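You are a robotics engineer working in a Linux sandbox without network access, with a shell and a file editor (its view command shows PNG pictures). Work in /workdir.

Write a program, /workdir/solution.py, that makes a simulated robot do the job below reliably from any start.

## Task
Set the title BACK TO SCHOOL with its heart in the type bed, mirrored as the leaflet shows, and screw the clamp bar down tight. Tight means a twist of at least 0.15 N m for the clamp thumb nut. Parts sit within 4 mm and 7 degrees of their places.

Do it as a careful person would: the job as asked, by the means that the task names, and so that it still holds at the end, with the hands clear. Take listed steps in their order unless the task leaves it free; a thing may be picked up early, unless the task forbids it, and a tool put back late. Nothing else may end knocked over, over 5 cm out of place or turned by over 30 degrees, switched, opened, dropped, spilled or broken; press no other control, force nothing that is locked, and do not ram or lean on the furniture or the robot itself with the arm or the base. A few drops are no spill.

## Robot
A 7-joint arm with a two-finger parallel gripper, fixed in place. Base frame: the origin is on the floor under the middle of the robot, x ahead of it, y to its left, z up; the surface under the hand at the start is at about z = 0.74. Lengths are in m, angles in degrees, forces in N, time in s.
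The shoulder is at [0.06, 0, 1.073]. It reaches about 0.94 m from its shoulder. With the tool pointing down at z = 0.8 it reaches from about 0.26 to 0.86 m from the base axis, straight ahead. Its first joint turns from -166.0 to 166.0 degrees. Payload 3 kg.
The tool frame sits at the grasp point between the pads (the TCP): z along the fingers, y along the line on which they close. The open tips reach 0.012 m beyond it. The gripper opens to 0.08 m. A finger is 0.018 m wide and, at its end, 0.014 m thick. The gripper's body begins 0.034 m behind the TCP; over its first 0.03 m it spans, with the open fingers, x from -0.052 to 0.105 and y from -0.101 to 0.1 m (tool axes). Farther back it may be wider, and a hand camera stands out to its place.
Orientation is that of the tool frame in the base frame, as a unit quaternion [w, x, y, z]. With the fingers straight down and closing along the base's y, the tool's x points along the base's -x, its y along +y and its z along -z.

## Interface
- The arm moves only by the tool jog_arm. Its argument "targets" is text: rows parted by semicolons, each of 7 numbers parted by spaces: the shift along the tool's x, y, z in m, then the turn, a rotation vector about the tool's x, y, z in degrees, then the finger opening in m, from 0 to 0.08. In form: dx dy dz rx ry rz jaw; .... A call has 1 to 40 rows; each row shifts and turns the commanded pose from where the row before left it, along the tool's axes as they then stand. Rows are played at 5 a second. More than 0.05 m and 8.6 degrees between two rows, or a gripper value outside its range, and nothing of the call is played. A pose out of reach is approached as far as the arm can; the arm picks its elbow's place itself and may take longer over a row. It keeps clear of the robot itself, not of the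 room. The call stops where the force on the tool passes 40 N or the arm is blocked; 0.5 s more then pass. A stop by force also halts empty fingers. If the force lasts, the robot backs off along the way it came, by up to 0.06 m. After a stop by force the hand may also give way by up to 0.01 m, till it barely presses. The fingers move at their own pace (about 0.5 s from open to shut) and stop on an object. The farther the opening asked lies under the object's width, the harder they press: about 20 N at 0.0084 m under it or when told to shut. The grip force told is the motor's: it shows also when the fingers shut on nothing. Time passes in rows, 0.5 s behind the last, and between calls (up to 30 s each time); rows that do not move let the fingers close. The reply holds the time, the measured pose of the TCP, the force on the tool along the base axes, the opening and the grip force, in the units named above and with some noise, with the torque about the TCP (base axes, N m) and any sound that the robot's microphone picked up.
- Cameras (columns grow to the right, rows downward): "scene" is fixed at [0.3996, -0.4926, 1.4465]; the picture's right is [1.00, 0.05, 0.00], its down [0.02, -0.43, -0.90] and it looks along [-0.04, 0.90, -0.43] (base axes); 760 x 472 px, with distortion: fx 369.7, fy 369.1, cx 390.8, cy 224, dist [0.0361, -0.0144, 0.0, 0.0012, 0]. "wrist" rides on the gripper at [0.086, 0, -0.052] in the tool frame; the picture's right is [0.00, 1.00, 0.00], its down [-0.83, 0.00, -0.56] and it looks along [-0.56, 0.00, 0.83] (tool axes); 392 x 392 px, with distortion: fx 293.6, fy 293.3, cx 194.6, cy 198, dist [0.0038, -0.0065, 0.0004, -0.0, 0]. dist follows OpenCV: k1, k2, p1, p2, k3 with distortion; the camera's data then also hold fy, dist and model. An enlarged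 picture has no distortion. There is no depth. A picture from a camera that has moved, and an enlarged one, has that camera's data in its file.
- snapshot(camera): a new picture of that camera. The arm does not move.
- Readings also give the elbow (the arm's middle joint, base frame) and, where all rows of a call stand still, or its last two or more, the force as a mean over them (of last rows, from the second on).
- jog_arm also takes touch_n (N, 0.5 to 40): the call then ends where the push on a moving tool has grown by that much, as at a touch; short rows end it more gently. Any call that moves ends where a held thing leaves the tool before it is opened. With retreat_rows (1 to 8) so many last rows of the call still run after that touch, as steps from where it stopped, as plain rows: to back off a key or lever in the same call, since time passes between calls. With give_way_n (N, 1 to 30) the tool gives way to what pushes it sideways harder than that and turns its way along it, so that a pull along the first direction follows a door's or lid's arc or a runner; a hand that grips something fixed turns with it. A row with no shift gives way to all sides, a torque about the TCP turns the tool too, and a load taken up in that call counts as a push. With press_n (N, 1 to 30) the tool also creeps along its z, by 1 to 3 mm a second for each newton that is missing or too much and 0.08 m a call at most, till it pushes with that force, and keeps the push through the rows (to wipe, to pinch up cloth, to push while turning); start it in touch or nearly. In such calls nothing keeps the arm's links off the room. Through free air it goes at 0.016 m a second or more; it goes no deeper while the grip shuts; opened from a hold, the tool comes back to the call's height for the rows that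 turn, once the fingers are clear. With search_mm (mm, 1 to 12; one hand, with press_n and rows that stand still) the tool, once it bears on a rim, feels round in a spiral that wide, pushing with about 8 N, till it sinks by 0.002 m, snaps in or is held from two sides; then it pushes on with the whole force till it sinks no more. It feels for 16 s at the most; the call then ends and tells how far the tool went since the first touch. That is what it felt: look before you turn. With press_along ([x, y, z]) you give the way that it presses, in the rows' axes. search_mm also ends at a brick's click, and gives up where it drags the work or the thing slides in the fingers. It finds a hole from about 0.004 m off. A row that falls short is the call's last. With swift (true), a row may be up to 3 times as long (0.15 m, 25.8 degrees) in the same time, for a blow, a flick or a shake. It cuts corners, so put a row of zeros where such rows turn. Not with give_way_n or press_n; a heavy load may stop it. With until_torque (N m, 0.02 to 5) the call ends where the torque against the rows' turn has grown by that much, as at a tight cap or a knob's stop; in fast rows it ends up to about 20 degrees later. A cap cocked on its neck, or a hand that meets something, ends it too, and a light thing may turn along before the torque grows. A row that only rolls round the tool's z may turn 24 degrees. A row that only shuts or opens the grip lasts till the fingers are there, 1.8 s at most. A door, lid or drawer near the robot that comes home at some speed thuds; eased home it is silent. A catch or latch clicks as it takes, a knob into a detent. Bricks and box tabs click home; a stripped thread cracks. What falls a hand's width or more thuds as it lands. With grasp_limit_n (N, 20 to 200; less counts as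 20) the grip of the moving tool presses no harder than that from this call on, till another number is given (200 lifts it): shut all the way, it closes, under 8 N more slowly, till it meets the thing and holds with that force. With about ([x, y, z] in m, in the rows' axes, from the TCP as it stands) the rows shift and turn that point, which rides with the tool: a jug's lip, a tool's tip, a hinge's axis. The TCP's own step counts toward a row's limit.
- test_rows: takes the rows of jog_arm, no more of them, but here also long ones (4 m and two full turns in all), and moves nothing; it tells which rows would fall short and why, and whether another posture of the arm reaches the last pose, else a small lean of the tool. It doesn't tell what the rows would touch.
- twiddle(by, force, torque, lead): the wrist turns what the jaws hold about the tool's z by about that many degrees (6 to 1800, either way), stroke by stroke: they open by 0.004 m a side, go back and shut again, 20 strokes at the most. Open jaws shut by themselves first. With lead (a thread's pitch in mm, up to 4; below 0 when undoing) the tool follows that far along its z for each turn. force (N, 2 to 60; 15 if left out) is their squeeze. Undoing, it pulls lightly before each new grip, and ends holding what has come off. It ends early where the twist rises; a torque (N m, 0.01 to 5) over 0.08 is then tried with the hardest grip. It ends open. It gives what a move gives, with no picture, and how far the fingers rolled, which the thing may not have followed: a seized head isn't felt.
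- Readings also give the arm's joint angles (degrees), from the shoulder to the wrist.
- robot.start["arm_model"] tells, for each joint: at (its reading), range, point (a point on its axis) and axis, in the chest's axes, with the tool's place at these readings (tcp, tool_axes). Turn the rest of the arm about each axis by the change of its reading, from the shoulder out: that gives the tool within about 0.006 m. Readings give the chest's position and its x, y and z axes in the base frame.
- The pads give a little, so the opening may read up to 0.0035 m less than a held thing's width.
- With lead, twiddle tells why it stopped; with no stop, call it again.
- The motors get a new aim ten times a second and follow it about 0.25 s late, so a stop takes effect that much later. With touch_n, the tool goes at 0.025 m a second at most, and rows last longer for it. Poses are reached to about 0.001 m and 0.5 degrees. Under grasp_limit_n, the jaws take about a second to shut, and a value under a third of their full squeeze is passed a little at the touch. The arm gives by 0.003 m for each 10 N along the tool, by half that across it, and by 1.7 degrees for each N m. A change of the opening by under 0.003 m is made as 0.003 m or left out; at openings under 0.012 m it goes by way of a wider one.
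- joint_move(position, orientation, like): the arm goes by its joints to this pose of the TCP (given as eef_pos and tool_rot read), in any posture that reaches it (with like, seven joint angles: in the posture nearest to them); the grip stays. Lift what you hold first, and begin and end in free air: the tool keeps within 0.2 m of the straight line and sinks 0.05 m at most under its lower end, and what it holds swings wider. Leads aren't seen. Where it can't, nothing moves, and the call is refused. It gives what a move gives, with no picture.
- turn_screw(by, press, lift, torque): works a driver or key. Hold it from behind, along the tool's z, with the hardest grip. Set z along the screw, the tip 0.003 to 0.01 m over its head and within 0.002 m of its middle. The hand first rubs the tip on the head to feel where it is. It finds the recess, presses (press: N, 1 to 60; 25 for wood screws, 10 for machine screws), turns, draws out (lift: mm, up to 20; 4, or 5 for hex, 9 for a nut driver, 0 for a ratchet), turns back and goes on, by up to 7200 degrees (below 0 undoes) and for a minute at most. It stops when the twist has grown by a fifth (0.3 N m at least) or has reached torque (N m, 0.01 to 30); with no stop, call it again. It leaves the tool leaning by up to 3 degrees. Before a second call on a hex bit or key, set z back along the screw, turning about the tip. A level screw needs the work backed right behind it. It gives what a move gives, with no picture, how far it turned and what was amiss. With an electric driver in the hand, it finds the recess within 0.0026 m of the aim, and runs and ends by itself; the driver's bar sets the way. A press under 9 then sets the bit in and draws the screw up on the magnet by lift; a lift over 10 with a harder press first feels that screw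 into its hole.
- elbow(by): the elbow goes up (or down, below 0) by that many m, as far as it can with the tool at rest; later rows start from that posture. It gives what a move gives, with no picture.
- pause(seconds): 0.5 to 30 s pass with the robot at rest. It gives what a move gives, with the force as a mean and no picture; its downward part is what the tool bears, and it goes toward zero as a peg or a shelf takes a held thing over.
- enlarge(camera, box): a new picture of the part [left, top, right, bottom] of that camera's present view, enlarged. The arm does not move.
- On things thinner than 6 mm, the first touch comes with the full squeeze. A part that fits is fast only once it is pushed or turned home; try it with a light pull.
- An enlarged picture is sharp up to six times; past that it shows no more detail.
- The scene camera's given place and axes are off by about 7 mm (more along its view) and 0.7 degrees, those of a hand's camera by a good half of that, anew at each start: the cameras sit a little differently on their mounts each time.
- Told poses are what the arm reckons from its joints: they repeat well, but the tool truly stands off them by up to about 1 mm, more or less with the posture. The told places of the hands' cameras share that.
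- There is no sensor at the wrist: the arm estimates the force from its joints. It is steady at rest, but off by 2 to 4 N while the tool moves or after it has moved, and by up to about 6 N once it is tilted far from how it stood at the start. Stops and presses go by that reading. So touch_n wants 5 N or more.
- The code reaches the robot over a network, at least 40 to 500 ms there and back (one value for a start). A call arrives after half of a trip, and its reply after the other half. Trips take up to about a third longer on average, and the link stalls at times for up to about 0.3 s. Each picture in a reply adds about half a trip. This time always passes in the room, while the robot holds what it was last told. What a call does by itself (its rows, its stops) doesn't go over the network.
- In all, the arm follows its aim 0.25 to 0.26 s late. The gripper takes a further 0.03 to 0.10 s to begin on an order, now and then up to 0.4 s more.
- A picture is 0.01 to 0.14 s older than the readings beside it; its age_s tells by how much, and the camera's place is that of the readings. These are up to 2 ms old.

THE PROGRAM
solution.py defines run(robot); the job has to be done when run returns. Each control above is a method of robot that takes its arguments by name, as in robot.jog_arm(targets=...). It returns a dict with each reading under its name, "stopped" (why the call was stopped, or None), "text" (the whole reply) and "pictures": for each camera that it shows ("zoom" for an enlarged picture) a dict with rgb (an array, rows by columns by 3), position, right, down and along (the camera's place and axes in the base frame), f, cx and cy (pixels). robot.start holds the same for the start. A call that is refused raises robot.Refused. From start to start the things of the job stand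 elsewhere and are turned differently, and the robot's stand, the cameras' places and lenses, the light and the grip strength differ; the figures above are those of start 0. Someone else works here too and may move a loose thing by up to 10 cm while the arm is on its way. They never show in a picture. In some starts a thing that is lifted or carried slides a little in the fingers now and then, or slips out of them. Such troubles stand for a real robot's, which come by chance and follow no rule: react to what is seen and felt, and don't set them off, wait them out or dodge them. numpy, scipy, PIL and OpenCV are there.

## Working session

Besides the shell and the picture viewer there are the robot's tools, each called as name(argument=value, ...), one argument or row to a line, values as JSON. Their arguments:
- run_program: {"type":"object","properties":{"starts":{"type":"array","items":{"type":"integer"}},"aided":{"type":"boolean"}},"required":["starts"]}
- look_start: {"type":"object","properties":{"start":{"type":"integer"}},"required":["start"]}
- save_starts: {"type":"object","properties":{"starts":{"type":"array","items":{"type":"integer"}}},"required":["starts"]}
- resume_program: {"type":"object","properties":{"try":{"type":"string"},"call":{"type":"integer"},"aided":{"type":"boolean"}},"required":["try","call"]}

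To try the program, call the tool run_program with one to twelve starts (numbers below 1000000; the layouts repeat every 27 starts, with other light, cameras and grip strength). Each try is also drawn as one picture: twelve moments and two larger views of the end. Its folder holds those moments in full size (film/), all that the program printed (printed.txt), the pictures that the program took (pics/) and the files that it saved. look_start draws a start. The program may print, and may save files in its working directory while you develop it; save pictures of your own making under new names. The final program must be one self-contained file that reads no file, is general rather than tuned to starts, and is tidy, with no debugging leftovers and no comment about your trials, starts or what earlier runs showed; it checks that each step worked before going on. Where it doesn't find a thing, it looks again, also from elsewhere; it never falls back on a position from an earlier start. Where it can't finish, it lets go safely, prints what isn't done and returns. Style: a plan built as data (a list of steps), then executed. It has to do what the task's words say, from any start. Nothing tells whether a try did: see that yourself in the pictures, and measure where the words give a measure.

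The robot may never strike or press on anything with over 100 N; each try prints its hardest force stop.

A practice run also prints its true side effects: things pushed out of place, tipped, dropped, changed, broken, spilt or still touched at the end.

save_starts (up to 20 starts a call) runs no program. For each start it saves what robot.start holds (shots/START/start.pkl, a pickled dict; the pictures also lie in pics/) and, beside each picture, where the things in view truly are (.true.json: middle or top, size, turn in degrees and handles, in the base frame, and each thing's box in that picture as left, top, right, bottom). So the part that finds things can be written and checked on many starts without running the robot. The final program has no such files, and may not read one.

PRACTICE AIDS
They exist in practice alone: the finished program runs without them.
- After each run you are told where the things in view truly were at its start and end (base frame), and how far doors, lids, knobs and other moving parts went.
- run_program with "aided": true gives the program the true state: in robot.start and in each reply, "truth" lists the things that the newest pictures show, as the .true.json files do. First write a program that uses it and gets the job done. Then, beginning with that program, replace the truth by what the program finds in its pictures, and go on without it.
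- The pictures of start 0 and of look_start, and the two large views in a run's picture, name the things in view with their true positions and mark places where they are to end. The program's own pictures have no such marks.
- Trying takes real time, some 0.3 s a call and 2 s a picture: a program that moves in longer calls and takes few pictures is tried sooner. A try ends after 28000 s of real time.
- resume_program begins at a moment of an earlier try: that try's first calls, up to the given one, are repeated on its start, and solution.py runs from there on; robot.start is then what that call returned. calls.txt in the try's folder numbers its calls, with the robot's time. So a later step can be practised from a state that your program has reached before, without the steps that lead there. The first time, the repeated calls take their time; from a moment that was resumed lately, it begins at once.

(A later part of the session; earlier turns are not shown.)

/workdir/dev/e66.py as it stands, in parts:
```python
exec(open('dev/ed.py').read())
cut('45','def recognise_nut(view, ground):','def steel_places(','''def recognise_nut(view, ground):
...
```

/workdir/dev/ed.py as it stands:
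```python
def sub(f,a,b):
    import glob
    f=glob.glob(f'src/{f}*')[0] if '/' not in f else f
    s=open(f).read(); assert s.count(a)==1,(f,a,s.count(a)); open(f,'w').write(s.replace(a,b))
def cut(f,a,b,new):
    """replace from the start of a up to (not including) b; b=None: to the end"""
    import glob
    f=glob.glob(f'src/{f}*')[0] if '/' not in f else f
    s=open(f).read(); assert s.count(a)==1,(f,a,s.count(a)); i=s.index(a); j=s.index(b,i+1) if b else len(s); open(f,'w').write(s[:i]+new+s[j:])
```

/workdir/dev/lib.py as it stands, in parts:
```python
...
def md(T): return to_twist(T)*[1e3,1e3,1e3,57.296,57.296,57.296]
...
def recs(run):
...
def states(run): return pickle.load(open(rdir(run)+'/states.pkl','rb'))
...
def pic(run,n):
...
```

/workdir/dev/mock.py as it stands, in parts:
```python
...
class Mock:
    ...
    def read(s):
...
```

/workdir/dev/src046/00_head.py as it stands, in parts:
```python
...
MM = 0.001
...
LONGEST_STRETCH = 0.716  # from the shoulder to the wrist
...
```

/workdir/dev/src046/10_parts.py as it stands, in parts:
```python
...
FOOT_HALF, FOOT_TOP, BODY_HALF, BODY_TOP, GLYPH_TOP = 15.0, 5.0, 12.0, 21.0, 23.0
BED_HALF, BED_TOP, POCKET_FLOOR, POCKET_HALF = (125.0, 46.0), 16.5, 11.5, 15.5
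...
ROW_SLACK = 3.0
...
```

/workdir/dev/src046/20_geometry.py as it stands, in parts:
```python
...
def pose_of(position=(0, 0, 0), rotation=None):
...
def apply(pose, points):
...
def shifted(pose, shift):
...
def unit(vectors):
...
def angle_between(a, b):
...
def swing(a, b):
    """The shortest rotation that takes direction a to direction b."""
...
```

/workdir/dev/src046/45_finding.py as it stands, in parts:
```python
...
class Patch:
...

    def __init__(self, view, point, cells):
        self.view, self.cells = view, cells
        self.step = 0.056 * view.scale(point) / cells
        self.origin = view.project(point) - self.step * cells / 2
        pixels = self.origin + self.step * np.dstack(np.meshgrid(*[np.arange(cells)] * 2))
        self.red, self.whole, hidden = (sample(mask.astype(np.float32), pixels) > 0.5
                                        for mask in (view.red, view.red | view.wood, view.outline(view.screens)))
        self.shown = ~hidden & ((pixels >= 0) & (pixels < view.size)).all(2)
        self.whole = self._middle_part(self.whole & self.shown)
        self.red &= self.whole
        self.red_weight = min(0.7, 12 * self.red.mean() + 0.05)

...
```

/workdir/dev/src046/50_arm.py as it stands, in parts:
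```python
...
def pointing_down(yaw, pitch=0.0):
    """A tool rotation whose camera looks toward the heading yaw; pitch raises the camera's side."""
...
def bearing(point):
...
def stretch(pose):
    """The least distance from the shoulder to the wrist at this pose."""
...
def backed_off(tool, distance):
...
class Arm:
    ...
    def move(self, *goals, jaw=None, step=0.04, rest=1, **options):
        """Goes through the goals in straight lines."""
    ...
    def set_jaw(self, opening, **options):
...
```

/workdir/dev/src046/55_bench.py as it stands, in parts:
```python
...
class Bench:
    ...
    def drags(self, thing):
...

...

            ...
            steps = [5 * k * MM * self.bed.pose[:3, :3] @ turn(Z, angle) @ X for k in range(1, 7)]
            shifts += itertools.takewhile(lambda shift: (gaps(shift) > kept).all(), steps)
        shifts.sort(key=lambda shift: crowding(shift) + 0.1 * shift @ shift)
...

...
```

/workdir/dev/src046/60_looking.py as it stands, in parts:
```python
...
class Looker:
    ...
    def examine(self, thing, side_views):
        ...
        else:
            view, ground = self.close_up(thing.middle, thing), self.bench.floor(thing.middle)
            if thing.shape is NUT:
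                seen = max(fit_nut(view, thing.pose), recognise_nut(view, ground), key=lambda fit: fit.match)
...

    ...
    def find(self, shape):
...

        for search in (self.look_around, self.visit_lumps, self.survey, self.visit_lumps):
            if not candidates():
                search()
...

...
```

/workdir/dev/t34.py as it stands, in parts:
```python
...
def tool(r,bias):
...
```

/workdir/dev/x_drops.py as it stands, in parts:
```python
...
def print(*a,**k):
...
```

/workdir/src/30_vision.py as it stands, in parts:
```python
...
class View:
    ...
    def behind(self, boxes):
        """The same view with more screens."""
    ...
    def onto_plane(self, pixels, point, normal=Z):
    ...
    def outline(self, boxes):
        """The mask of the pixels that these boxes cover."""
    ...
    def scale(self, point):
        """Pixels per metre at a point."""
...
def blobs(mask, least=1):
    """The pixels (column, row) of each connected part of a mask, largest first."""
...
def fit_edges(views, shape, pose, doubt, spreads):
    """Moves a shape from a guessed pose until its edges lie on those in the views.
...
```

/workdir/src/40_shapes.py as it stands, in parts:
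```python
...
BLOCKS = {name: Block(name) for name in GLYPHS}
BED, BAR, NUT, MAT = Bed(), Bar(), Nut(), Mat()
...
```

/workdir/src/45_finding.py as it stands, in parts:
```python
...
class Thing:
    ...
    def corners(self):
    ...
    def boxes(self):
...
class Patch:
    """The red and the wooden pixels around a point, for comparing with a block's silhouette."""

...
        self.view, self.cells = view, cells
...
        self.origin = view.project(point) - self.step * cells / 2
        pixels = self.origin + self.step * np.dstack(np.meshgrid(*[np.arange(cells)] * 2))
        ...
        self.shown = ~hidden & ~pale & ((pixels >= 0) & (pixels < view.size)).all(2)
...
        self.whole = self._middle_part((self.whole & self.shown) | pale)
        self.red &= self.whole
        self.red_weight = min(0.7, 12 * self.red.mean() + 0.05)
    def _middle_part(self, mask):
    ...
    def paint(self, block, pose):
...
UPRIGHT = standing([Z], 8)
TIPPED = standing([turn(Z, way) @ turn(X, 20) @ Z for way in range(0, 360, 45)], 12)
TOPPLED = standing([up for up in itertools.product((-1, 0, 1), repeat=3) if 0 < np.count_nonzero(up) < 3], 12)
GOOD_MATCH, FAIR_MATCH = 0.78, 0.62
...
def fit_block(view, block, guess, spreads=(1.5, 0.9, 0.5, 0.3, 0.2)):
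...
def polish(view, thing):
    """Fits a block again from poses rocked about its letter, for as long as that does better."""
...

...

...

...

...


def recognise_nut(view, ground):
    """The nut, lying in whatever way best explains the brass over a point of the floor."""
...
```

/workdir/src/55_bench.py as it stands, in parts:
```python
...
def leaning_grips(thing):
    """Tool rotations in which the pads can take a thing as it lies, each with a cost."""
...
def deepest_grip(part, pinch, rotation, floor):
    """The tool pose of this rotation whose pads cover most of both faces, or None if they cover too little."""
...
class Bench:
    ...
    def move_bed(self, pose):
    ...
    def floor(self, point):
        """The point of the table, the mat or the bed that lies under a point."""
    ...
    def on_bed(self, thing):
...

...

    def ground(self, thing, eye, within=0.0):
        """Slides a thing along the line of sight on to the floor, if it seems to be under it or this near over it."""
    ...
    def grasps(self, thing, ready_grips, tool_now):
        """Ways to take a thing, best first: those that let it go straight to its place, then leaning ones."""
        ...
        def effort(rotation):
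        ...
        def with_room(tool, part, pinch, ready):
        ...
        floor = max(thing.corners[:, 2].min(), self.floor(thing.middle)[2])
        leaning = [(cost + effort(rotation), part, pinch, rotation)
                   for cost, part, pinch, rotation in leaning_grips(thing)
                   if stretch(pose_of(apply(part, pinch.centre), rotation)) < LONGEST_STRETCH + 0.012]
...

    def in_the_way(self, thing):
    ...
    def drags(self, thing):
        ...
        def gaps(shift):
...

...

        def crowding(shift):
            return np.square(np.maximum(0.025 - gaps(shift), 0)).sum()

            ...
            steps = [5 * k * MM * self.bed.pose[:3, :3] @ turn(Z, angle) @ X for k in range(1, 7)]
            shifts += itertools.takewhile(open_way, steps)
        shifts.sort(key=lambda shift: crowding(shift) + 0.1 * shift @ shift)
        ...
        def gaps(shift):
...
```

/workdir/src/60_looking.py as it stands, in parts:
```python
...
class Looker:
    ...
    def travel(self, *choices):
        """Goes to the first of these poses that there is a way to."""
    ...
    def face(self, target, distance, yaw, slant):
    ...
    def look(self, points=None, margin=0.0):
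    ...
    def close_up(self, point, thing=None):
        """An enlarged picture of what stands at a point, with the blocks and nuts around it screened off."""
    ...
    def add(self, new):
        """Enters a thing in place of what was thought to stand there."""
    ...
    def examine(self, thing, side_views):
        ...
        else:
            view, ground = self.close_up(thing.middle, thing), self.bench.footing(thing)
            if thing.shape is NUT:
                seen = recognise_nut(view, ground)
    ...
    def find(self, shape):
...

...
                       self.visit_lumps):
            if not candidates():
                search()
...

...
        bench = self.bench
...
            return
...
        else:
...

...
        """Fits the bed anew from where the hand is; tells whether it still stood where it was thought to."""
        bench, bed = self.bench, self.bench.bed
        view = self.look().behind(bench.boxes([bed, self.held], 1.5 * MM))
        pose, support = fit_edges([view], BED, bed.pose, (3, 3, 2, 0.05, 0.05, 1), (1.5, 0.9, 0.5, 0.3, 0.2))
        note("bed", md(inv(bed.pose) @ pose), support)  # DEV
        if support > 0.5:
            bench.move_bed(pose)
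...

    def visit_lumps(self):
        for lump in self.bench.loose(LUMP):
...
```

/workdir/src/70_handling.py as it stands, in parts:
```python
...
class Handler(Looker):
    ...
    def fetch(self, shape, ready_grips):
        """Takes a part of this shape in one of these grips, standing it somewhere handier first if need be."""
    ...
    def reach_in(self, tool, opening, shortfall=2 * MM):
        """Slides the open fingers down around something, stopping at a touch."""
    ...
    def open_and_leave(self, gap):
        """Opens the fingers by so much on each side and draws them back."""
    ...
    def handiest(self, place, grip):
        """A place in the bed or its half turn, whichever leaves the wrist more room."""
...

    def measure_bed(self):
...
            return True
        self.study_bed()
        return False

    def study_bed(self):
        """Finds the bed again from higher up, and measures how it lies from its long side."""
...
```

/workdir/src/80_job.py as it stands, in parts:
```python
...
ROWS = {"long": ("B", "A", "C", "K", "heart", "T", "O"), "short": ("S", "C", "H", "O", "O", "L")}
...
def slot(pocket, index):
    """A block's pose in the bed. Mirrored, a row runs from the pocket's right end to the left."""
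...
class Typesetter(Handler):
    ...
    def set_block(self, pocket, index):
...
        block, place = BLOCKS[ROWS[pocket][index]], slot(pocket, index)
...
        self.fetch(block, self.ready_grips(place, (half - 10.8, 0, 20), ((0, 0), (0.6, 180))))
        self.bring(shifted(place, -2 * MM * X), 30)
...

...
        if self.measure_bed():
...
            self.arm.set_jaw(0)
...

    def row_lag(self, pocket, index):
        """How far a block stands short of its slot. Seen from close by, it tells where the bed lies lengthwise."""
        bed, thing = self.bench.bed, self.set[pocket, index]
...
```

```bash
cd /workdir && cat > dev/e68.py <<'E'
exec(open('dev/ed.py').read())
sub('45','''    def __init__(self, view, point, cells):
        self.view, self.cells = view, cells
        self.step = 0.056 * view.scale(point) / cells
''','''    def __init__(self, view, point, cells, span=0.056):
        self.view, self.cells = view, cells
        self.step = span * view.scale(point) / cells
''')
sub('45','''        self.whole = self._middle_part((self.whole & self.shown) | pale)
''','''        self.colours = self.whole + 1 * self.red  # 1 for wood, 2 for red
        self.whole = self._middle_part((self.whole & self.shown) | pale)
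''')
sub('45','''def recognise_nut(view, ground):''','''def recognise_among(view, block, others):
    """A block that lies on or between known ones: it is where it best explains what they alone do not."""
    centre = np.mean([other.middle for other in others], axis=0) + 0.016 * Z
    patch, half = Patch(view, centre, 220, span=0.2), 24
    expected = 0 * patch.colours
    for other in sorted(others, key=lambda other: -norm(other.middle - view.eye)):
        red, whole = patch.paint(other.shape, other.pose)
        expected[whole] = 1 + red[whole]
    gains = np.dstack([patch.colours == k for k in (1, 2)]).astype(np.float32) - (patch.colours == expected)[..., None]

    def stamp(pose):
        red, whole = patch.paint(block, pose)
        return np.dstack([whole & ~red, red]).astype(np.float32)

    def best_place(rotation):
        pose, middle = pose_of(centre - rotation @ block.middle, rotation), slice(110 - half, 110 + half)
        _, gain, _, at = cv2.minMaxLoc(cv2.matchTemplate(gains, stamp(pose)[middle, middle], cv2.TM_CCORR))
        return gain, rotation, patch.origin + patch.step * np.add(at, half)

    fits, screened = [], view.behind([box for other in others for box in other.shape.at(other.pose, -MM)])
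    for _, rotation, pixel in sorted(map(best_place, UPRIGHT + TIPPED + TOPPLED), key=lambda place: -place[0])[:16]:
        for middle in (view.onto_plane(pixel, centre + rise * MM * Z) for rise in (-6, 6)):
            turned = swing(centre - view.eye, middle - view.eye) @ rotation
            fits.append(fit_block(screened, block, pose_of(middle - turned @ block.middle, turned)))
    best = max(fits, key=lambda fit: (gains * stamp(fit.pose)).sum())
    note("among", best, (gains * stamp(best.pose)).sum())  # DEV
    return polish(screened, best) if (gains * stamp(best.pose)).sum() > 100 else None


def recognise_nut(view, ground):''')
sub('60','''        for search in (self.look_around, self.visit_lumps, self.survey, self.visit_lumps):
''','''        for search in (self.look_around, lambda: self.search_rows(shape), self.visit_lumps, self.survey,
                       self.visit_lumps):
''')
sub('60','''    def visit_lumps(self):''','''    def search_rows(self, shape):
        """Looks for a block or a nut that has fallen on to the blocks in the bed."""
        bench = self.bench
        blocks = [thing for thing in bench.things if thing.placed and isinstance(thing.shape, Block)]
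        if not blocks or shape is BAR:
            return
        self.face(bench.bed.middle, 0.27, bearing(bench.bed.middle) + 30 * np.sin(2.0 * self.surveys), 10)
        self.fit_bed()
        view = self.look([thing.middle + 0.016 * Z for thing in blocks], 0.03)
        if shape is NUT:
            nuts = [box for thing in bench.things if thing.shape is NUT for box in NUT.at(thing.pose, 4 * MM)]
            spots = [view.onto_plane(blob.mean(0), apply(bench.bed.pose, (POCKET_FLOOR + GLYPH_TOP + 8) * MM * Z))
                     for blob in blobs(view.brass & ~view.outline(nuts), 80 * (view.scale(bench.bed.middle) * MM) ** 2)]
            found = spots and recognise_nut(self.close_up(spots[0]), spots[0] - 8 * MM * Z)
        else:
            found = recognise_among(view, shape, blocks)
        note("on rows", found)  # DEV
        if found and found.match > FAIR_MATCH:
            self.add(found)

    def fit_bed(self):
        """Fits the bed anew from where the hand is; tells whether it still stood where it was thought to."""
        bench, bed = self.bench, self.bench.bed
        view = self.look().behind(bench.boxes([bed, self.held], 1.5 * MM))
        pose, support = fit_edges([view], BED, bed.pose, (3, 3, 2, 0.05, 0.05, 1), (1.5, 0.9, 0.5, 0.3, 0.2))
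        note("bed", md(inv(bed.pose) @ pose), support)  # DEV
        if support > 0.5:
            bench.move_bed(pose)
        return support > 0.5

    def visit_lumps(self):''')
cut('70','    def measure_bed(self):','    def study_bed(self):','''    def measure_bed(self):
        """Tells whether the bed could be fitted from where the hand is; if not, goes and looks for it."""
        if self.fit_bed():
            return True
        self.study_bed()
        return False

''')
sub('60','''self.close_up(thing.middle, thing), self.bench.floor(thing.middle)
''','''self.close_up(thing.middle, thing), self.bench.footing(thing)
''')
sub('55','''    def ground(self, thing, eye, within=0.0):''','''    def footing(self, thing):
        """The point that a thing rests on, which over the bed may lie on top of other things."""
        point = self.floor(thing.middle)
        return point + Z * self.on_bed(thing) * max(0.0, thing.corners[:, 2].min() - point[2])

    def ground(self, thing, eye, within=0.0):''')
sub('55','''        leaning = [(cost + effort(rotation), part, pinch, rotation)
                   for cost, part, pinch, rotation in leaning_grips(thing)
                   if stretch(pose_of(apply(part, pinch.centre), rotation)) < LONGEST_STRETCH + 0.012]
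        for _, part, pinch, rotation in sorted(leaning, key=lambda option: option[0]):
            yield from with_room(deepest_grip(part, pinch, rotation, floor), part, pinch, False)
''','''        leaning = [(cost + effort(rotation), part, pinch, rotation)
                   for cost, part, pinch, rotation in leaning_grips(thing)
                   if stretch(pose_of(apply(part, pinch.centre), rotation)) < LONGEST_STRETCH + 0.012]
        leaning.sort(key=lambda option: option[0])
        depths = np.arange(floor, max(thing.corners[:, 2].max() - 8 * MM, floor + MM), 5 * MM)
        for depth, (_, part, pinch, rotation) in itertools.product(depths[:None if self.on_bed(thing) else 1], leaning):
            yield from with_room(deepest_grip(part, pinch, rotation, depth), part, pinch, False)
''')
sub('55','''        def crowding(shift):
''','''        def open_way(shift):
            ahead = self.floor(thing.middle + shift + 6 * MM * unit(shift))
            return (gaps(shift) > kept).all() and ahead[2] > self.floor(thing.middle)[2] - 0.01

        def crowding(shift):
''')
sub('55','itertools.takewhile(lambda shift: (gaps(shift) > kept).all(), steps)','itertools.takewhile(open_way, steps)')
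cut('80','''        """Lowers a block into its pocket beside the row''','''        self.fetch(block, self''','''        """Lowers a block into its pocket beside the row and slides it up; one that closes the row goes mid-gap."""
        block, place = BLOCKS[ROWS[pocket][index]], slot(pocket, index)
        followed = (pocket, index + 1) in self.set and self.set[pocket, index + 1].placed
        half, last = block.width / 2 / MM, followed or index == len(ROWS[pocket]) - 1
        if followed:
            self.make_room(pocket, index + 1)
''')
sub('80','''    def row_lag(self, pocket, index):''','''    def make_room(self, pocket, index):
        """Slides a block and the rest of its row to the pocket's left end."""
        grip = pose_of([-3 * MM, 0, 22 * MM], pointing_down(0))
        place = slot(pocket, index) @ pose_of(grip[:3, 3] * X)
        grip = self.handiest(place, grip) @ shifted(grip, -grip[:3, 3] * X)
        self.travel(backed_off(self.bench.bed.pose @ grip, 0.04))
        if self.measure_bed():
            self.reach_in(self.bench.bed.pose @ grip, (2 * BODY_HALF + 4) * MM)
            self.arm.set_jaw(0)
            self.arm.move(self.bench.bed.pose @ shifted(grip, -ROW_SLACK * MM * X), step=MM, touch_n=8, free=False)
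            self.open_and_leave(1.7 * MM)

    def row_lag(self, pocket, index):''')
cut('80','''        grip = pose_of([-3 * MM, 0, 22 * MM], pointing_down(0))''','''        self.travel(backed_off(self.bench.bed.pose @ grip, 0.04))''','''        pinch = pose_of(22 * MM * Z, pointing_down(0))
        grip = self.handiest(shifted(slot(pocket, index), -3 * MM * X), pinch) @ pinch
''')
E
python3 dev/e68.py
grep -n "def swing" -A8 src/20_geometry.py
cat > dev/t67.py <<'E'
exec(open('dev/lib.py').read())
def note(*a): print(*[(x.shape.name,(x.middle*1e3).round(1),round(angle_between(x.pose[:3,2],Z)),round(x.match,2)) if isinstance(x,Thing) else x for x in a])
ims=[]
for run,n in (('046_start1015',396),('046_start1020',362),('046_start1007',369),('046_start1009',803)):
    S=states(run); s=S[min(k for k in S if k>=1000+n)]; b=bench(s); v=pic(run,n)
    pose,sup=fit_edges([v.behind(b.boxes([b.bed],1.5*MM))],BED,b.bed.pose,(3,3,2,.05,.05,1),(1.5,.9,.5,.3,.2)); b.move_bed(pose)
    blocks=[t for t in b.things if t.placed and isinstance(t.shape,Block)]
    t0=time.time(); t=recognise_among(v,BLOCKS['H'],blocks); note(run,t,round(time.time()-t0,1),[x['centre'] for x in recs(run)[n][2]['truth'] if 'letter h' in x['name']])
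    if t:
        b.things.append(t); t0=time.time()
        for g in itertools.islice(b.grasps(t,[(0,pose_of([0,0,.02],pointing_down(0)))],v.tool),2): print('  grasp',g.ready,md(inv(g.part)@g.tool)[:3],g.tool[2,:3],g.opening,round(time.time()-t0,1))
        print('  planned',round(time.time()-t0,1))
E
python3 dev/t67.py
```

```text
50:def swing(a, b):
51-    """The shortest rotation that takes direction a to direction b."""
52-    return turn(unit(np.cross(a, b)), angle_between(a, b))
53-
54-
55-def levelled(pose, within):
56-    """The pose set upright if it leans by less than so many degrees."""
57-    if angle_between(pose[:3, 2], Z) > within:
58-        return pose
among ('H', array([458. , 320.2, 805.5]), 10, np.float64(0.73)) 261.0
046_start1015 ('H', array([458. , 320.2, 805.5]), 10, np.float64(0.73)) 4.4 [[0.466, 0.321, 0.79]]
  grasp False [-0.   -1.47 19.87] [ 0.   -0.04 -1.  ] 0.03200000000000014 1.7
  grasp False [ 0.29 -0.   19.99] [ 0.    0.17 -0.98] 0.03600000000000002 1.7
  planned 1.7
among ('H', array([373.9, 402. , 781.5]), 86, np.float64(0.5)) 248.0
046_start1020 ('H', array([372.9, 403.3, 782.4]), 91, np.float64(0.52)) 4.5 [[0.373, 0.401, 0.782]]
  grasp False [ 9.7  -1.   20.61] [-0.41  0.2  -0.89] 0.03788304810776806 0.9
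  grasp False [ 7.95  0.   22.05] [ 0.7  -0.09 -0.7 ] 0.031000000000000114 0.9
  planned 0.9
among ('H', array([533.5, 430.6, 801.1]), 89, np.float64(0.62)) -89.0
046_start1007 None 3.8 [[0.406, 0.231, 0.75]]
among ('H', array([487.5, 350.8, 770.7]), 78, np.float64(0.48)) -13.0
046_start1009 None 4.0 [[0.526, 0.313, 0.768]]
```

```bash
cd /workdir && cat build.py; cat dev/hook.py; python3 - <<'E'
exec(open('dev/lib.py').read())
for r in ('1015','1020','1009','1000','1007'):
    S=states('046_start'+r); print(r,{k:S[k].get('call') for k in S if k>=1000 or k>14})
E
```

```text
"""build.py [final] | [skip=a-b] [resume=RUN:STEP] [extra=file]"""
import sys,glob,pickle
o=dict(a.split('=') for a in sys.argv[1:] if '=' in a)
s=''.join(open(f).read() for f in sorted(glob.glob('src/*.py')))
if 'final' in sys.argv: s=''.join(l for l in s.splitlines(True) if not l.rstrip().endswith('# DEV'))
else:
    s+=open('dev/hook.py').read()
    s+='SKIP = %r\n'%[k for r in o.get('skip','').split(',') if r for k in range(int(r.split('-')[0]),int(r.split('-')[-1])+1)]
    r=[]
    for one in filter(None,o.get('resume','').split(',')):
        run,k=one.split(':'); d=glob.glob(f'runs/{run}')[0]; st=pickle.load(open(d+'/states.pkl','rb'))[int(k)]; r.append((int(k),pickle.dumps(st))); print(d,'call',st['call'])
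    s+='RESUMES = %r\n'%(r,)
    if 'extra' in o: s+=open(o['extra']).read()
compile(s,'solution.py','exec'); open('solution.py','w').write(s); print(len(s.splitlines()),'lines')


# ---- development hooks
import pickle, time, os
np.set_printoptions(precision=2, suppress=True, linewidth=200)
_D = {"n": 0, "log": open("notes.txt", "w"), "rec": open("rec.pkl", "wb"), "t0": time.time(), "clock": 0}
def md(T): return to_twist(T) * [1e3, 1e3, 1e3, 57.296, 57.296, 57.296]
def _f(a):
    if isinstance(a, Thing): return "%s@%s yaw %.1f tilt %.1f m %.2f%s" % (a.shape.name, (a.middle * 1000).round(1), heading(a.pose[:3, 0]), angle_between(a.pose[:3, 2], Z), a.match, "" if a.legible else " unread")
    if isinstance(a, (float, np.floating)): return "%.4g" % a
    return str(a)
def note(*a): print("#%d" % _D["n"], *map(_f, a), file=_D["log"], flush=True)
_print = print
def print(*a, **k):
    _print(*a, **k)
    if not k: note("PRINT", *a)
class _R:
    def __init__(s, r): s._r = r; s.start = r.start; s.Refused = r.Refused
    def __getattr__(s, k):
        def call(**kw):
            _D["n"] += 1
            r = getattr(s._r, k)(**kw)
            _D["clock"] = r.get("clock", _D["clock"])
            pickle.dump((_D["n"], k, kw, {a: b for a, b in r.items() if a not in ("pictures",)}), _D["rec"]); _D["rec"].flush()
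            if r.get("stopped") and k != "test_rows": note("stopped:", str(r["stopped"])[:150])
            if "would fall short" in r: note("short:", str(r["would fall short"])[:110])
            return r
        return call
def dev_robot(r):
    global RESUME
    RESUME = min(RESUMES, key=lambda s: norm(pickle.loads(s[1])["aim"][:3, 3] - r.start["eef_pos"]), default=None)
    return _R(r)
def _pack(job):
    names = {id(s): k for k, s in dict(BLOCKS, bed=BED, bar=BAR, nut=NUT, chip=REST, lump=LUMP).items()}
    b = job.bench
    return dict(corr=job.arm.correction, cast=job.arm.cast, bias=job.arm.bias, aim=job.arm.aim, mat=b and b.mat, things=b and [(names[id(t.shape)], t.pose, t.match, t.legible, t.placed) for t in b.things],
                set={k: b.things.index(t) for k, t in job.set.items() if t in b.things}, call=_D["n"])
def _unpack(job, s):
    shapes = dict(BLOCKS, bed=BED, bar=BAR, nut=NUT, chip=REST, lump=LUMP)
    job.arm.correction, job.arm.cast, job.arm.bias, job.arm.aim = s["corr"], s["cast"], s["bias"], s["aim"]
    job.bench = Bench(s["mat"]); job.bench.things = [Thing(shapes[t[0]], *t[1:]) for t in s["things"]]
    job.set = {k: job.bench.things[i] for k, i in s["set"].items()}; _D["n"] = s["call"] + 1
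_S = {}
def dev_step(job, number, step):
    if RESUME:
        if number < RESUME[0]: return True
        if number == RESUME[0]: _unpack(job, pickle.loads(RESUME[1]))
    if number in SKIP: return True
    _S[number] = _pack(job); pickle.dump(_S, open("states.pkl", "wb"))
    note("=====", number, step and step.title, "robot %ds real %ds" % (_D["clock"], time.time() - _D["t0"]))
1015 {1090: 90, 1307: 307, 1396: 396, 1424: 424, 1452: 452, 1480: 480, 1508: 508, 1536: 536, 25: 536}
1020 {1089: 89, 1266: 266, 1362: 362, 1390: 390, 1418: 418, 1446: 446, 1474: 474, 1502: 502, 25: 502}
1009 {1115: 115, 1147: 147, 1359: 359, 1452: 452, 15: 509, 16: 529, 17: 564, 18: 574, 1592: 592, 19: 681, 20: 689, 1706: 706, 1747: 747, 22: 770, 1787: 787, 1803: 803, 1826: 826, 1849: 849, 1872: 872, 1895: 895, 25: 895}
1000 {1112: 112, 1288: 288, 1380: 380, 15: 449, 16: 472, 17: 538, 1620: 620, 1657: 657, 1694: 694, 1731: 731, 1768: 768, 1805: 805, 25: 805}
1007 {1106: 106, 1295: 295, 1369: 369, 1397: 397, 1522: 522, 1634: 634, 1746: 746, 1858: 858, 25: 858}
```

```bash
cd /workdir && python3 - <<'E'
exec(open('dev/ed.py').read())
sub('./build.py',"run,k=one.split(':'); d=","run,k=one.split(':'); key=k.split('@')[-1]; k=k.split('@')[0]; d=")
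sub('./build.py',"'rb'))[int(k)]","'rb'))[int(key)]")
E
cat > dev/x_one.py <<'E'
# practice only: runs just the resumed step
_step=dev_step
def dev_step(job,number,step):
    return _step(job,number,step) or number>RESUME[0]
E
export OMP_NUM_THREADS=1 OPENBLAS_NUM_THREADS=1; timeout 500 python3 dev/mock.py 1 2>&1 | tail -5
python3 build.py resume=046_start1015:13@1396,046_start1020:13@1362,046_start1009:22@1803,046_start1000:17@1620,046_start1007:13@1369 extra=dev/x_one.py; sed -n '394,398p' runs/046_start1015/calls.txt | cut -c1-150
```

```text
1 322 11s B B A C K heart T T T O S C C H O O L L bar nut nut []
runs/046_start1015 call 396
runs/046_start1020 call 362
runs/046_start1009 call 803
runs/046_start1000 call 620
runs/046_start1007 call 369
2365 lines
394 629.8 s test_rows
395 632.4 s jog_arm
396 632.5 s enlarge
397 632.6 s test_rows
398 634.2 s jog_arm
```

resume_program(
  try="046_start1015",
  call=396,
  aided=true,
)

```text
start 1015: the program ran to its end; ended at 672 s after 33 calls; force stops 0; side effects: none; picture: runs/047_start1015/film.png
truly, at the start (base frame, m): steel type bed middle [0.443, 0.344, 0.759], turned -99.0 degrees; letter b type block middle [0.397, 0.651, 0.758], turned 170.0 degrees; letter a type block middle [0.682, 0.199, 0.758], turned -116.0 degrees; letter c type block middle [0.757, 0.409, 0.758], turned 20.0 degrees; letter k type block middle [0.368, 0.554, 0.758], turned 119.0 degrees; heart type block middle [0.741, 0.137, 0.758], turned -150.0 degrees; letter t type block middle [0.597, 0.191, 0.758], turned -19.0 degrees; letter o type block middle [0.335, 0.628, 0.758], turned 18.0 degrees; letter s type block middle [0.715, 0.459, 0.758], turned -64.0 degrees; letter c type block middle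 [0.394, 0.503, 0.758], turned -59.0 degrees; letter h type block middle [0.703, 0.272, 0.758], turned 98.0 degrees; letter o type block middle [0.199, 0.59, 0.758], turned -16.0 degrees; letter o type block middle [0.784, 0.213, 0.758], turned -152.0 degrees; letter l type block middle [0.48, 0.691, 0.758], turned -25.0 degrees; black clamp bar middle [0.544, 0.474, 0.759], turned -45.0 degrees; clamp thumb nut middle [0.504, 0.636, 0.751], turned -120.0 degrees
truly, at the end (base frame, m): steel type bed middle [0.443, 0.344, 0.759], turned -99.0 degrees; letter b type block middle [0.455, 0.281, 0.766], turned -99.0 degrees; letter a type block middle [0.458, 0.3, 0.766], turned -99.0 degrees; letter c type block middle [0.417, 0.317, 0.766], turned -99.0 degrees; letter k type block middle [0.463, 0.337, 0.767], turned -99.0 degrees; heart type block middle [0.466, 0.358, 0.768], turned -99.0 degrees; letter t type block middle [0.469, 0.377, 0.768], turned -99.0 degrees; letter o type block middle [0.472, 0.396, 0.768], turned 80.0 degrees; letter s type block middle [0.415, 0.3, 0.765], turned -99.0 degrees; letter c type block middle [0.461, 0.318, 0.767], turned -99.0 degrees; letter h type block middle [0.42, 0.335, 0.766], turned -99.0 degrees; letter o type block middle [0.199, 0.59, 0.758], turned -16.0 degrees; letter o type block middle [0.784, 0.213, 0.758], turned -152.0 degrees; letter l type block middle [0.48, 0.691, 0.758], turned -25.0 degrees; black clamp bar middle [0.544, 0.474, 0.759], turned -45.0 degrees; clamp thumb nut middle [0.504, 0.636, 0.751], turned -120.0 degrees
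The title is set and clamped.
```

resume_program(
  try="046_start1020",
  call=362,
  aided=true,
)

```text
start 1020: the program ran to its end; ended at 788 s after 46 calls; force stops 0; side effects: none; picture: runs/048_start1020/film.png
truly, at the start (base frame, m): steel type bed middle [0.341, 0.43, 0.759], turned -39.0 degrees; letter b type block middle [0.459, 0.499, 0.758], turned 25.0 degrees; letter a type block middle [0.473, 0.115, 0.752], turned -127.0 degrees; letter c type block middle [0.578, 0.508, 0.758], turned -140.0 degrees; letter k type block middle [0.25, 0.581, 0.758], turned 117.0 degrees; heart type block middle [0.532, 0.228, 0.755], turned 171.0 degrees; letter t type block middle [0.689, 0.25, 0.758], turned -176.0 degrees; letter o type block middle [0.169, 0.495, 0.752], turned -63.0 degrees; letter s type block middle [0.558, 0.588, 0.758], turned -37.0 degrees; letter c type block middle [0.198, 0.444, 0.752], turned 137.0 degrees; letter h type block middle [0.519, 0.406, 0.758], turned -151.0 degrees; letter o type block middle [0.267, 0.669, 0.758], turned 158.0 degrees; letter o type block middle [0.627, 0.285, 0.758], turned -78.0 degrees; letter l type block middle [0.42, 0.658, 0.758], turned 141.0 degrees; black clamp bar middle [0.624, 0.407, 0.752], turned 134.0 degrees; clamp thumb nut middle [0.349, 0.624, 0.751], turned 125.0 degrees
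truly, at the end (base frame, m): steel type bed middle [0.341, 0.43, 0.759], turned -39.0 degrees; letter b type block middle [0.401, 0.409, 0.769], turned -39.0 degrees; letter a type block middle [0.386, 0.42, 0.769], turned -39.0 degrees; letter c type block middle [0.351, 0.394, 0.765], turned -39.0 degrees; letter k type block middle [0.357, 0.444, 0.769], turned -39.0 degrees; heart type block middle [0.341, 0.456, 0.769], turned -39.0 degrees; letter t type block middle [0.326, 0.469, 0.769], turned -39.0 degrees; letter o type block middle [0.31, 0.481, 0.768], turned -40.0 degrees; letter s type block middle [0.364, 0.383, 0.765], turned -39.0 degrees; letter c type block middle [0.372, 0.432, 0.769], turned -39.0 degrees; letter h type block middle [0.337, 0.406, 0.765], turned -39.0 degrees; letter o type block middle [0.627, 0.285, 0.758], turned -78.0 degrees; letter l type block middle [0.42, 0.658, 0.758], turned 141.0 degrees; black clamp bar middle [0.624, 0.407, 0.752], turned 134.0 degrees; clamp thumb nut middle [0.349, 0.624, 0.751], turned 125.0 degrees; clamp thumb nut middle [0.617, 0.471, 0.751], turned -8.0 degrees
The title is set and clamped.
```

resume_program(
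  try="046_start1009",
  call=803,
  aided=true,
)

```text
start 1009: the program ran to its end; ended at 1653 s after 62 calls; force stops 0; side effects: none; picture: runs/049_start1009/film.png
truly, at the start (base frame, m): steel type bed middle [0.505, 0.304, 0.759], turned 82.0 degrees; letter b type block middle [0.633, 0.532, 0.758], turned -71.0 degrees; letter a type block middle [0.744, 0.056, 0.752], turned 111.0 degrees; letter c type block middle [0.641, 0.468, 0.758], turned -29.0 degrees; letter k type block middle [0.342, 0.53, 0.758], turned -59.0 degrees; heart type block middle [0.417, 0.165, 0.752], turned 44.0 degrees; letter t type block middle [0.605, 0.026, 0.752], turned -49.0 degrees; letter o type block middle [0.405, 0.443, 0.758], turned -131.0 degrees; letter s type block middle [0.704, 0.402, 0.758], turned 57.0 degrees; letter c type block middle [0.281, 0.502, 0.758], turned -160.0 degrees; letter h type block middle [0.765, 0.264, 0.758], turned -167.0 degrees; letter o type block middle [0.314, 0.634, 0.758], turned -45.0 degrees; letter o type block middle [0.625, 0.134, 0.755], turned -77.0 degrees; letter l type block middle [0.398, 0.627, 0.758], turned -59.0 degrees; black clamp bar middle [0.544, 0.474, 0.759], turned -45.0 degrees; clamp thumb nut middle [0.469, 0.654, 0.751], turned 105.0 degrees
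truly, at the end (base frame, m): steel type bed middle [0.504, 0.304, 0.759], turned 82.0 degrees; letter b type block middle [0.492, 0.366, 0.768], turned 82.0 degrees; letter a type block middle [0.489, 0.347, 0.768], turned 82.0 degrees; letter c type block middle [0.486, 0.329, 0.767], turned 82.0 degrees; letter k type block middle [0.483, 0.31, 0.767], turned 82.0 degrees; heart type block middle [0.481, 0.29, 0.766], turned 82.0 degrees; letter t type block middle [0.478, 0.27, 0.766], turned 82.0 degrees; letter o type block middle [0.475, 0.25, 0.766], turned -98.0 degrees; letter s type block middle [0.531, 0.348, 0.768], turned 82.0 degrees; letter c type block middle [0.529, 0.331, 0.768], turned 82.0 degrees; letter h type block middle [0.526, 0.313, 0.768], turned 82.0 degrees; letter o type block middle [0.521, 0.274, 0.767], turned -98.0 degrees; letter o type block middle [0.524, 0.293, 0.767], turned -98.0 degrees; letter l type block middle [0.518, 0.255, 0.767], turned 82.0 degrees; black clamp bar middle [0.503, 0.303, 0.768], turned -98.0 degrees; clamp thumb nut middle [0.49, 0.198, 0.775], turned 97.0 degrees
start the left nut: the nut is nowhere to be seen
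The title is set and clamped.
```

resume_program(
  try="046_start1000",
  call=620,
  aided=true,
)

```text
start 1000: the program crashed; ended at 1144 s after 7 calls; force stops 0; side effects: none; picture: runs/050_start1000/film.png
truly, at the start (base frame, m): steel type bed middle [0.442, 0.513, 0.761], turned -45.0 degrees; letter b type block middle [0.414, 0.776, 0.758], turned 74.0 degrees; letter a type block middle [0.383, 0.363, 0.752], turned -63.0 degrees; letter c type block middle [0.484, 0.692, 0.758], turned -92.0 degrees; letter k type block middle [0.346, 0.649, 0.758], turned -111.0 degrees; heart type block middle [0.357, 0.291, 0.752], turned -61.0 degrees; letter t type block middle [0.674, 0.175, 0.749], turned 143.0 degrees; letter o type block middle [0.267, 0.714, 0.758], turned -166.0 degrees; letter s type block middle [0.63, 0.422, 0.758], turned -54.0 degrees; letter c type block middle [0.276, 0.462, 0.752], turned -166.0 degrees; letter h type block middle [0.767, 0.357, 0.758], turned -119.0 degrees; letter o type block middle [0.258, 0.602, 0.758], turned -32.0 degrees; letter o type block middle [0.653, 0.347, 0.758], turned 10.0 degrees; letter l type block middle [0.639, 0.573, 0.758], turned -3.0 degrees; black clamp bar middle [0.509, 0.58, 0.759], turned -45.0 degrees; clamp thumb nut middle [0.538, 0.606, 0.751], turned -24.0 degrees
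truly, at the end (base frame, m): steel type bed middle [0.442, 0.513, 0.761], turned -45.0 degrees; letter b type block middle [0.579, 0.398, 0.758], turned -45.0 degrees; letter a type block middle [0.485, 0.5, 0.769], turned -45.0 degrees; letter c type block middle [0.449, 0.476, 0.769], turned -45.0 degrees; letter k type block middle [0.458, 0.527, 0.769], turned -45.0 degrees; heart type block middle [0.443, 0.542, 0.769], turned -45.0 degrees; letter t type block middle [0.429, 0.556, 0.769], turned -45.0 degrees; letter o type block middle [0.409, 0.517, 0.769], turned -45.0 degrees; letter s type block middle [0.461, 0.465, 0.769], turned -45.0 degrees; letter c type block middle [0.471, 0.514, 0.769], turned -45.0 degrees; letter h type block middle [0.436, 0.49, 0.769], turned -45.0 degrees; letter o type block middle [0.416, 0.569, 0.769], turned -45.0 degrees; letter o type block middle [0.422, 0.503, 0.769], turned -45.0 degrees; letter l type block middle [0.395, 0.53, 0.769], turned -45.0 degrees; black clamp bar middle [0.509, 0.58, 0.759], turned -45.0 degrees; clamp thumb nut middle [0.538, 0.606, 0.751], turned -24.0 degrees
Traceback (most recent call last):
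  File "solution.py", line 2303, in run
    if not achieve(job, step):
           ~~~~~~~^^^^^^^^^^^
  File "solution.py", line 2292, in achieve
    if attempt(job, step):
       ~~~~~~~^^^^^^^^^^^
  File "solution.py", line 2282, in attempt
    step.action(job, *step.arguments)
    ~~~~~~~~~~~^^^^^^^^^^^^^^^^^^^^^^
  File "solution.py", line 2098, in proofread
    for pocket, index in self.read_rows():
                         ~~~~~~~~~~~~~~^^
  File "solution.py", line 2093, in read_rows
    view = self.look([self.set[pocket, index].middle for index in group], 0.022)
                      ~~~~~~~~^^^^^^^^^^^^^^^
KeyError: ('long', 0)
```

resume_program(
  try="046_start1007",
  call=369,
  aided=true,
)

```text
start 1007: the program ran to its end; ended at 799 s after 86 calls; force stops 0; side effects: none; picture: runs/051_start1007/film.png
truly, at the start (base frame, m): steel type bed middle [0.513, 0.442, 0.761], turned -45.0 degrees; letter b type block middle [0.387, 0.631, 0.758], turned -45.0 degrees; letter a type block middle [0.827, 0.272, 0.758], turned 110.0 degrees; letter c type block middle [0.539, 0.624, 0.758], turned 7.0 degrees; letter k type block middle [0.359, 0.67, 0.758], turned -125.0 degrees; heart type block middle [0.616, 0.293, 0.758], turned -63.0 degrees; letter t type block middle [0.81, 0.223, 0.758], turned 64.0 degrees; letter o type block middle [0.269, 0.585, 0.758], turned 134.0 degrees; letter s type block middle [0.732, 0.442, 0.758], turned -110.0 degrees; letter c type block middle [0.231, 0.383, 0.752], turned 166.0 degrees; letter h type block middle [0.578, 0.151, 0.752], turned 103.0 degrees; letter o type block middle [0.359, 0.407, 0.752], turned -50.0 degrees; letter o type block middle [0.757, 0.168, 0.758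], turned -46.0 degrees; letter l type block middle [0.665, 0.513, 0.758], turned 113.0 degrees; black clamp bar middle [0.58, 0.509, 0.759], turned -45.0 degrees; clamp thumb nut middle [0.684, 0.561, 0.751], turned 25.0 degrees
truly, at the end (base frame, m): steel type bed middle [0.513, 0.442, 0.761], turned -45.0 degrees; letter b type block middle [0.57, 0.415, 0.769], turned -45.0 degrees; letter a type block middle [0.557, 0.428, 0.769], turned -45.0 degrees; letter c type block middle [0.544, 0.441, 0.769], turned -45.0 degrees; letter k type block middle [0.531, 0.454, 0.769], turned -45.0 degrees; heart type block middle [0.516, 0.469, 0.769], turned -45.0 degrees; letter t type block middle [0.502, 0.483, 0.769], turned -45.0 degrees; letter o type block middle [0.269, 0.585, 0.758], turned 134.0 degrees; letter s type block middle [0.532, 0.394, 0.769], turned -45.0 degrees; letter c type block middle [0.52, 0.405, 0.769], turned -45.0 degrees; letter h type block middle [0.506, 0.419, 0.769], turned -45.0 degrees; letter o type block middle [0.487, 0.497, 0.769], turned -46.0 degrees; letter l type block middle [0.665, 0.513, 0.758], turned 113.0 degrees; black clamp bar middle [0.58, 0.509, 0.759], turned -45.0 degrees; clamp thumb nut middle [0.684, 0.561, 0.751], turned 25.0 degrees; teal project board middle [0.573, 0.502, 0.746], turned -45.0 degrees
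The title is set and clamped.
```

```bash
cd /workdir; for r in 047_start1015 048_start1020 049_start1009 051_start1007; do echo == $r; grep -v "steel\|settle\|stopped" runs/$r/notes.txt | cut -c1-135 | head -32; done; python3 build.py resume=046_start1000:17 extra=dev/x_one.py
```

```text
== 047_start1015
#397 ===== 13 set H in the short pocket robot 0s real 468s
#403 bed [-0.65  0.21 -0.62 -0.    0.02  0.09] 0.8351
#404 among H@[464.7 321.2 791.3] yaw 58.6 tilt 0.8 m 0.80 391
#404 on rows H@[465.7 322.1 789. ] yaw 59.3 tilt 5.8 m 0.82
#405 grasp False [ 0.71 -0.   19.96] [ 0.    0.01 -1.  ] 0.036 0.4357
#408 examine H@[464.9 320.3 791.1] yaw -121.1 tilt 2.5 m 0.88 [ -2.37  -0.34   2.32   5.11   0.82 179.5 ]
#409 grasp True [-0.8 -0.  20. ] [-0.04 -0.   -1.  ] 0.036 0.4259
#412 shut 0.0231 0.024 33.5 [ 0.3  -0.75 -0.43 -0.18  0.01  0.04]
#416 bed [-0.02  0.15  0.24  0.   -0.03  0.03] 0.7819
#417 in hand [-0.52  0.15 -0.86  0.3  -0.48 -0.04] 0.8025 0.0231
#418 row 0.5212 0.8949
#422 lower 0.7 [-0.43  0.05  0.55  0.23  0.01 -0.11] [1.0, 3.0, -0.1]
#423 slide [ 0.07  0.17  0.71 -0.1  -0.01  0.21] [-0.6, 3.7, -0.1]
#427 placed H [-0.09 -0.31  0.   -0.48  0.26 -0.08] 0.8803
#427 ===== 14 set O in the short pocket robot 668s real 507s
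#427 ===== 15 set O in the short pocket robot 668s real 507s
#427 ===== 16 set L in the short pocket robot 668s real 507s
#427 ===== 17 proofread the title robot 668s real 507s
#427 ===== 18 lay the clamp bar on robot 668s real 507s
#427 ===== 19 seat the clamp bar robot 668s real 507s
#427 ===== 20 start the right nut robot 668s real 507s
#427 ===== 21 tighten the right nut robot 668s real 507s
#427 ===== 22 start the left nut robot 668s real 507s
#427 ===== 23 tighten the left nut robot 668s real 507s
#427 ===== 24 inspect the work robot 668s real 507s
#427 PRINT The title is set and clamped.
#427 ===== 25 None robot 668s real 507s
== 048_start1020
#363 ===== 13 set H in the short pocket robot 0s real 543s
#369 bed [-0.76 -0.5  -0.86 -0.01  0.   -0.08] 0.8629
#370 among H@[372.7 401.5 781. ] yaw -129.8 tilt 55.3 m 0.81 448
#370 on rows H@[372.7 401.5 781. ] yaw -129.8 tilt 55.3 m 0.81
#371 short: row 9, 10, 11 (row 9: joint 5 at its end (1 is at the shoulder); short by 0.005 m and 7.0 degrees; no clear po
#372 grasp False [-2.95  0.   20.97] [ 0.57 -0.   -0.82] 0.0276 0.353
#375 examine H@[373.2 400.8 782.7] yaw 51.2 tilt 55.5 m 0.79 [  -1.33    0.68    1.15   -0.35   -0.3  -179.43]
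#376 grasp False [ 2.14  0.   20.71] [ 0.64  0.01 -0.77] 0.031 0.3521
#379 shut 0.0233 0.024 29.9 [ 0.04  0.01  0.09  0.31 -0.03 -0.09]
#381 set down [402.43 504.36 766.61] [-0.27 -0.   -0.96]
#387 grasp True [-0.8 -0.  20. ] [-0. -0. -1.] 0.036 0.5286
#390 examine H@[401.5 502.9 758.5] yaw 51.3 tilt 0.8 m 0.89 [ 0.18 -0.23  1.    0.06 -0.79  0.1 ]
#391 grasp True [-0.8 -0.  20. ] [-0. -0. -1.] 0.036 0.5286
#394 shut 0.0231 0.024 30.4 [ 0.05 -0.57 -0.56  0.05 -0.1  -0.08]
#398 bed [ 0.89  0.47  0.66 -0.    0.03  0.12] 0.8544
#399 in hand [ 0.73  0.04 -0.69  0.18 -0.41  0.07] 0.7184 0.0231
#401 lower 0.7 [ 0.11  0.09  1.24  0.24  0.05 -0.1 ] [0.4, 0.1, -0.3]
#402 slide [ 0.43  0.46  1.49  0.24  0.05 -0.1 ] [-1.9, -0.2, -0.4]
#406 placed H [-0.36 -0.07 -0.04 -0.29 -0.16 -0.28] 0.8764
#406 ===== 14 set O in the short pocket robot 783s real 614s
#406 ===== 15 set O in the short pocket robot 783s real 614s
#406 ===== 16 set L in the short pocket robot 783s real 614s
#406 ===== 17 proofread the title robot 783s real 614s
#406 ===== 18 lay the clamp bar on robot 783s real 614s
#406 ===== 19 seat the clamp bar robot 783s real 614s
#406 ===== 20 start the right nut robot 783s real 614s
#406 ===== 21 tighten the right nut robot 783s real 614s
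#406 ===== 22 start the left nut robot 783s real 614s
#406 ===== 23 tighten the left nut robot 783s real 614s
#406 ===== 24 inspect the work robot 783s real 614s
#406 PRINT The title is set and clamped.
#406 ===== 25 None robot 783s real 614s
== 049_start1009
#804 ===== 22 start the left nut robot 0s real 1384s
#810 bed [ 0.87  0.36 -0.52  0.01 -0.01  0.01] 0.8625
#812 on rows nut@[482.8 338.1 783. ] yaw -0.0 tilt 1.6 m 0.62
#822 identify E@[228.8 625.2 759.1] yaw -45.1 tilt 0.9 m 0.89
#823 identify N@[275.1 672.1 757.6] yaw -45.4 tilt 1.2 m 0.88
#832 PRINT start the left nut: the nut is nowhere to be seen
#838 bed [-0.19  0.6   0.79 -0.   -0.01  0.08] 0.8646
#840 on rows nut@[482.4 338.  784.2] yaw 0.0 tilt 1.4 m 0.64
#841 grasp True [ 0.   0.  14.5] [-0.02  0.01 -1.  ] 0.029 0.4557
#844 examine nut@[483.4 337.3 784.7] yaw -0.0 tilt 1.5 m 0.83 [ 1.07 -0.66  0.52 -0.5  -1.13  0.01]
#845 grasp True [ 0.   0.  14.5] [ 0.  0. -1.] 0.034 0.4592
#848 shut 0.0207 0.022 33.2 [ 0.29 -0.52  0.5  -0.11  0.2   0.1 ]
#852 bed [ 1.31 -0.16  0.17 -0.01 -0.    0.03] 0.8406
#853 in hand [-0.41 -0.07 -0.32 -0.15 -0.88  0.  ] 0.8102 0.0207
#854 stud [-1.29  0.03 -0.    0.   -0.   -0.  ]
#857 lower 5 [-0.1  -0.25  6.48 -0.06  0.13 -0.13] [-1.2, 0.9, 1.4]
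#863 nut [-0.36 -0.12  6.68  0.12  0.53  0.  ] 0.9037
#863 ===== 23 tighten the left nut robot 1649s real 1513s
#863 ===== 24 inspect the work robot 1649s real 1513s
#863 PRINT The title is set and clamped.
#863 ===== 25 None robot 1649s real 1513s
== 051_start1007
#370 ===== 13 set H in the short pocket robot 0s real 448s
#376 bed [-0.82 -0.42 -0.62  0.    0.02 -0.29] 0.8538
#377 among H@[529.5 454.1 767.9] yaw -44.9 tilt 1.1 m 0.49 -53
#377 on rows None
#381 identify O@[755.8 167.  758.2] yaw -45.3 tilt 0.7 m 0.85
#382 identify nut@[696.  389.5 751.3] yaw -0.0 tilt 0.5 m 0.92
#386 identify L@[405.6 228.7 732.8] yaw 92.4 tilt 45.7 m 0.40
#390 identify E@[264.7 659.4 758.9] yaw -45.5 tilt 0.9 m 0.89
#391 identify N@[311.1 706.  757.1] yaw -45.4 tilt 1.2 m 0.87
#392 identify O@[267.3 584.8 759.3] yaw -46.1 tilt 1.3 m 0.88
#399 identify L@[664.2 512.1 758.3] yaw 112.5 tilt 0.9 m 0.87
#400 identify nut@[683.5 560.6 749.8] yaw -0.0 tilt 0.5 m 0.92
#407 identify K@[404.9 230.  749.4] yaw 70.3 tilt 93.0 m 0.85 unread
#408 grasp False [ 7.21 -0.   22.18] [ 0.71  0.02 -0.71] 0.036 0.4655
#411 examine N@[405.6 229.7 747.4] yaw -112.7 tilt 89.5 m 0.55 unread [-3.77  0.7   0.29 -0.27  3.5  -1.21]
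#415 identify B@[405.5 230.1 749.1] yaw -41.3 tilt 91.0 m 0.78 unread
#416 grasp False [-7.94 -0.   22.05] [ 0.71 -0.02 -0.71] 0.036 0.4621
#419 examine H@[405.5 230.  747.4] yaw -100.4 tilt 89.0 m 0.64 unread [   2.18   -0.01   -0.11    3.15   -0.17 -178.93]
#420 grasp False [ 7.62  0.   22.33] [ 0.71 -0.   -0.71] 0.036 0.4642
#423 shut 0.0232 0.024 35.4 [ 0.61  0.34 -0.74 -0.12  0.33 -0.15]
#425 set down [422.82 263.73 767.2 ] [-0.42  0.   -0.91]
#431 grasp False [-0.   0.  20.5] [ 0.  0. -1.] 0.036 0.3786
#434 examine H@[422.6 259.4 752.4] yaw -91.0 tilt 0.9 m 0.86 [ 8.94 -0.53  0.91 -0.67  0.62  0.34]
#435 grasp True [-0.8  0.  20. ] [ 0. -0. -1.] 0.036 0.3733
#438 shut 0.023 0.024 35.1 [ 1.3   0.13 -0.28  0.08 -0.08  0.02]
#442 bed [ 0.98 -0.03  0.06  0.   -0.02  0.13] 0.8521
#443 in hand [ 0.05 -0.01 -0.66 -0.1   0.54 -0.03] 0.8079 0.023
#444 row -0.923 0.8985
#448 lower 0.7 [-0.59  0.02  0.87  0.14 -0.21 -0.22] [0.6, 1.0, 0.1]
#449 slide [ 0.52 -0.06  0.98  0.14 -0.21 -0.22] [0.2, 2.2, -0.4]
#453 placed H [ 0.18 -0.34 -0.01 -0.19  0.04 -0.07] 0.8799
#453 ===== 14 set O in the short pocket robot 795s real 666s
runs/046_start1000 call 538
2365 lines
```

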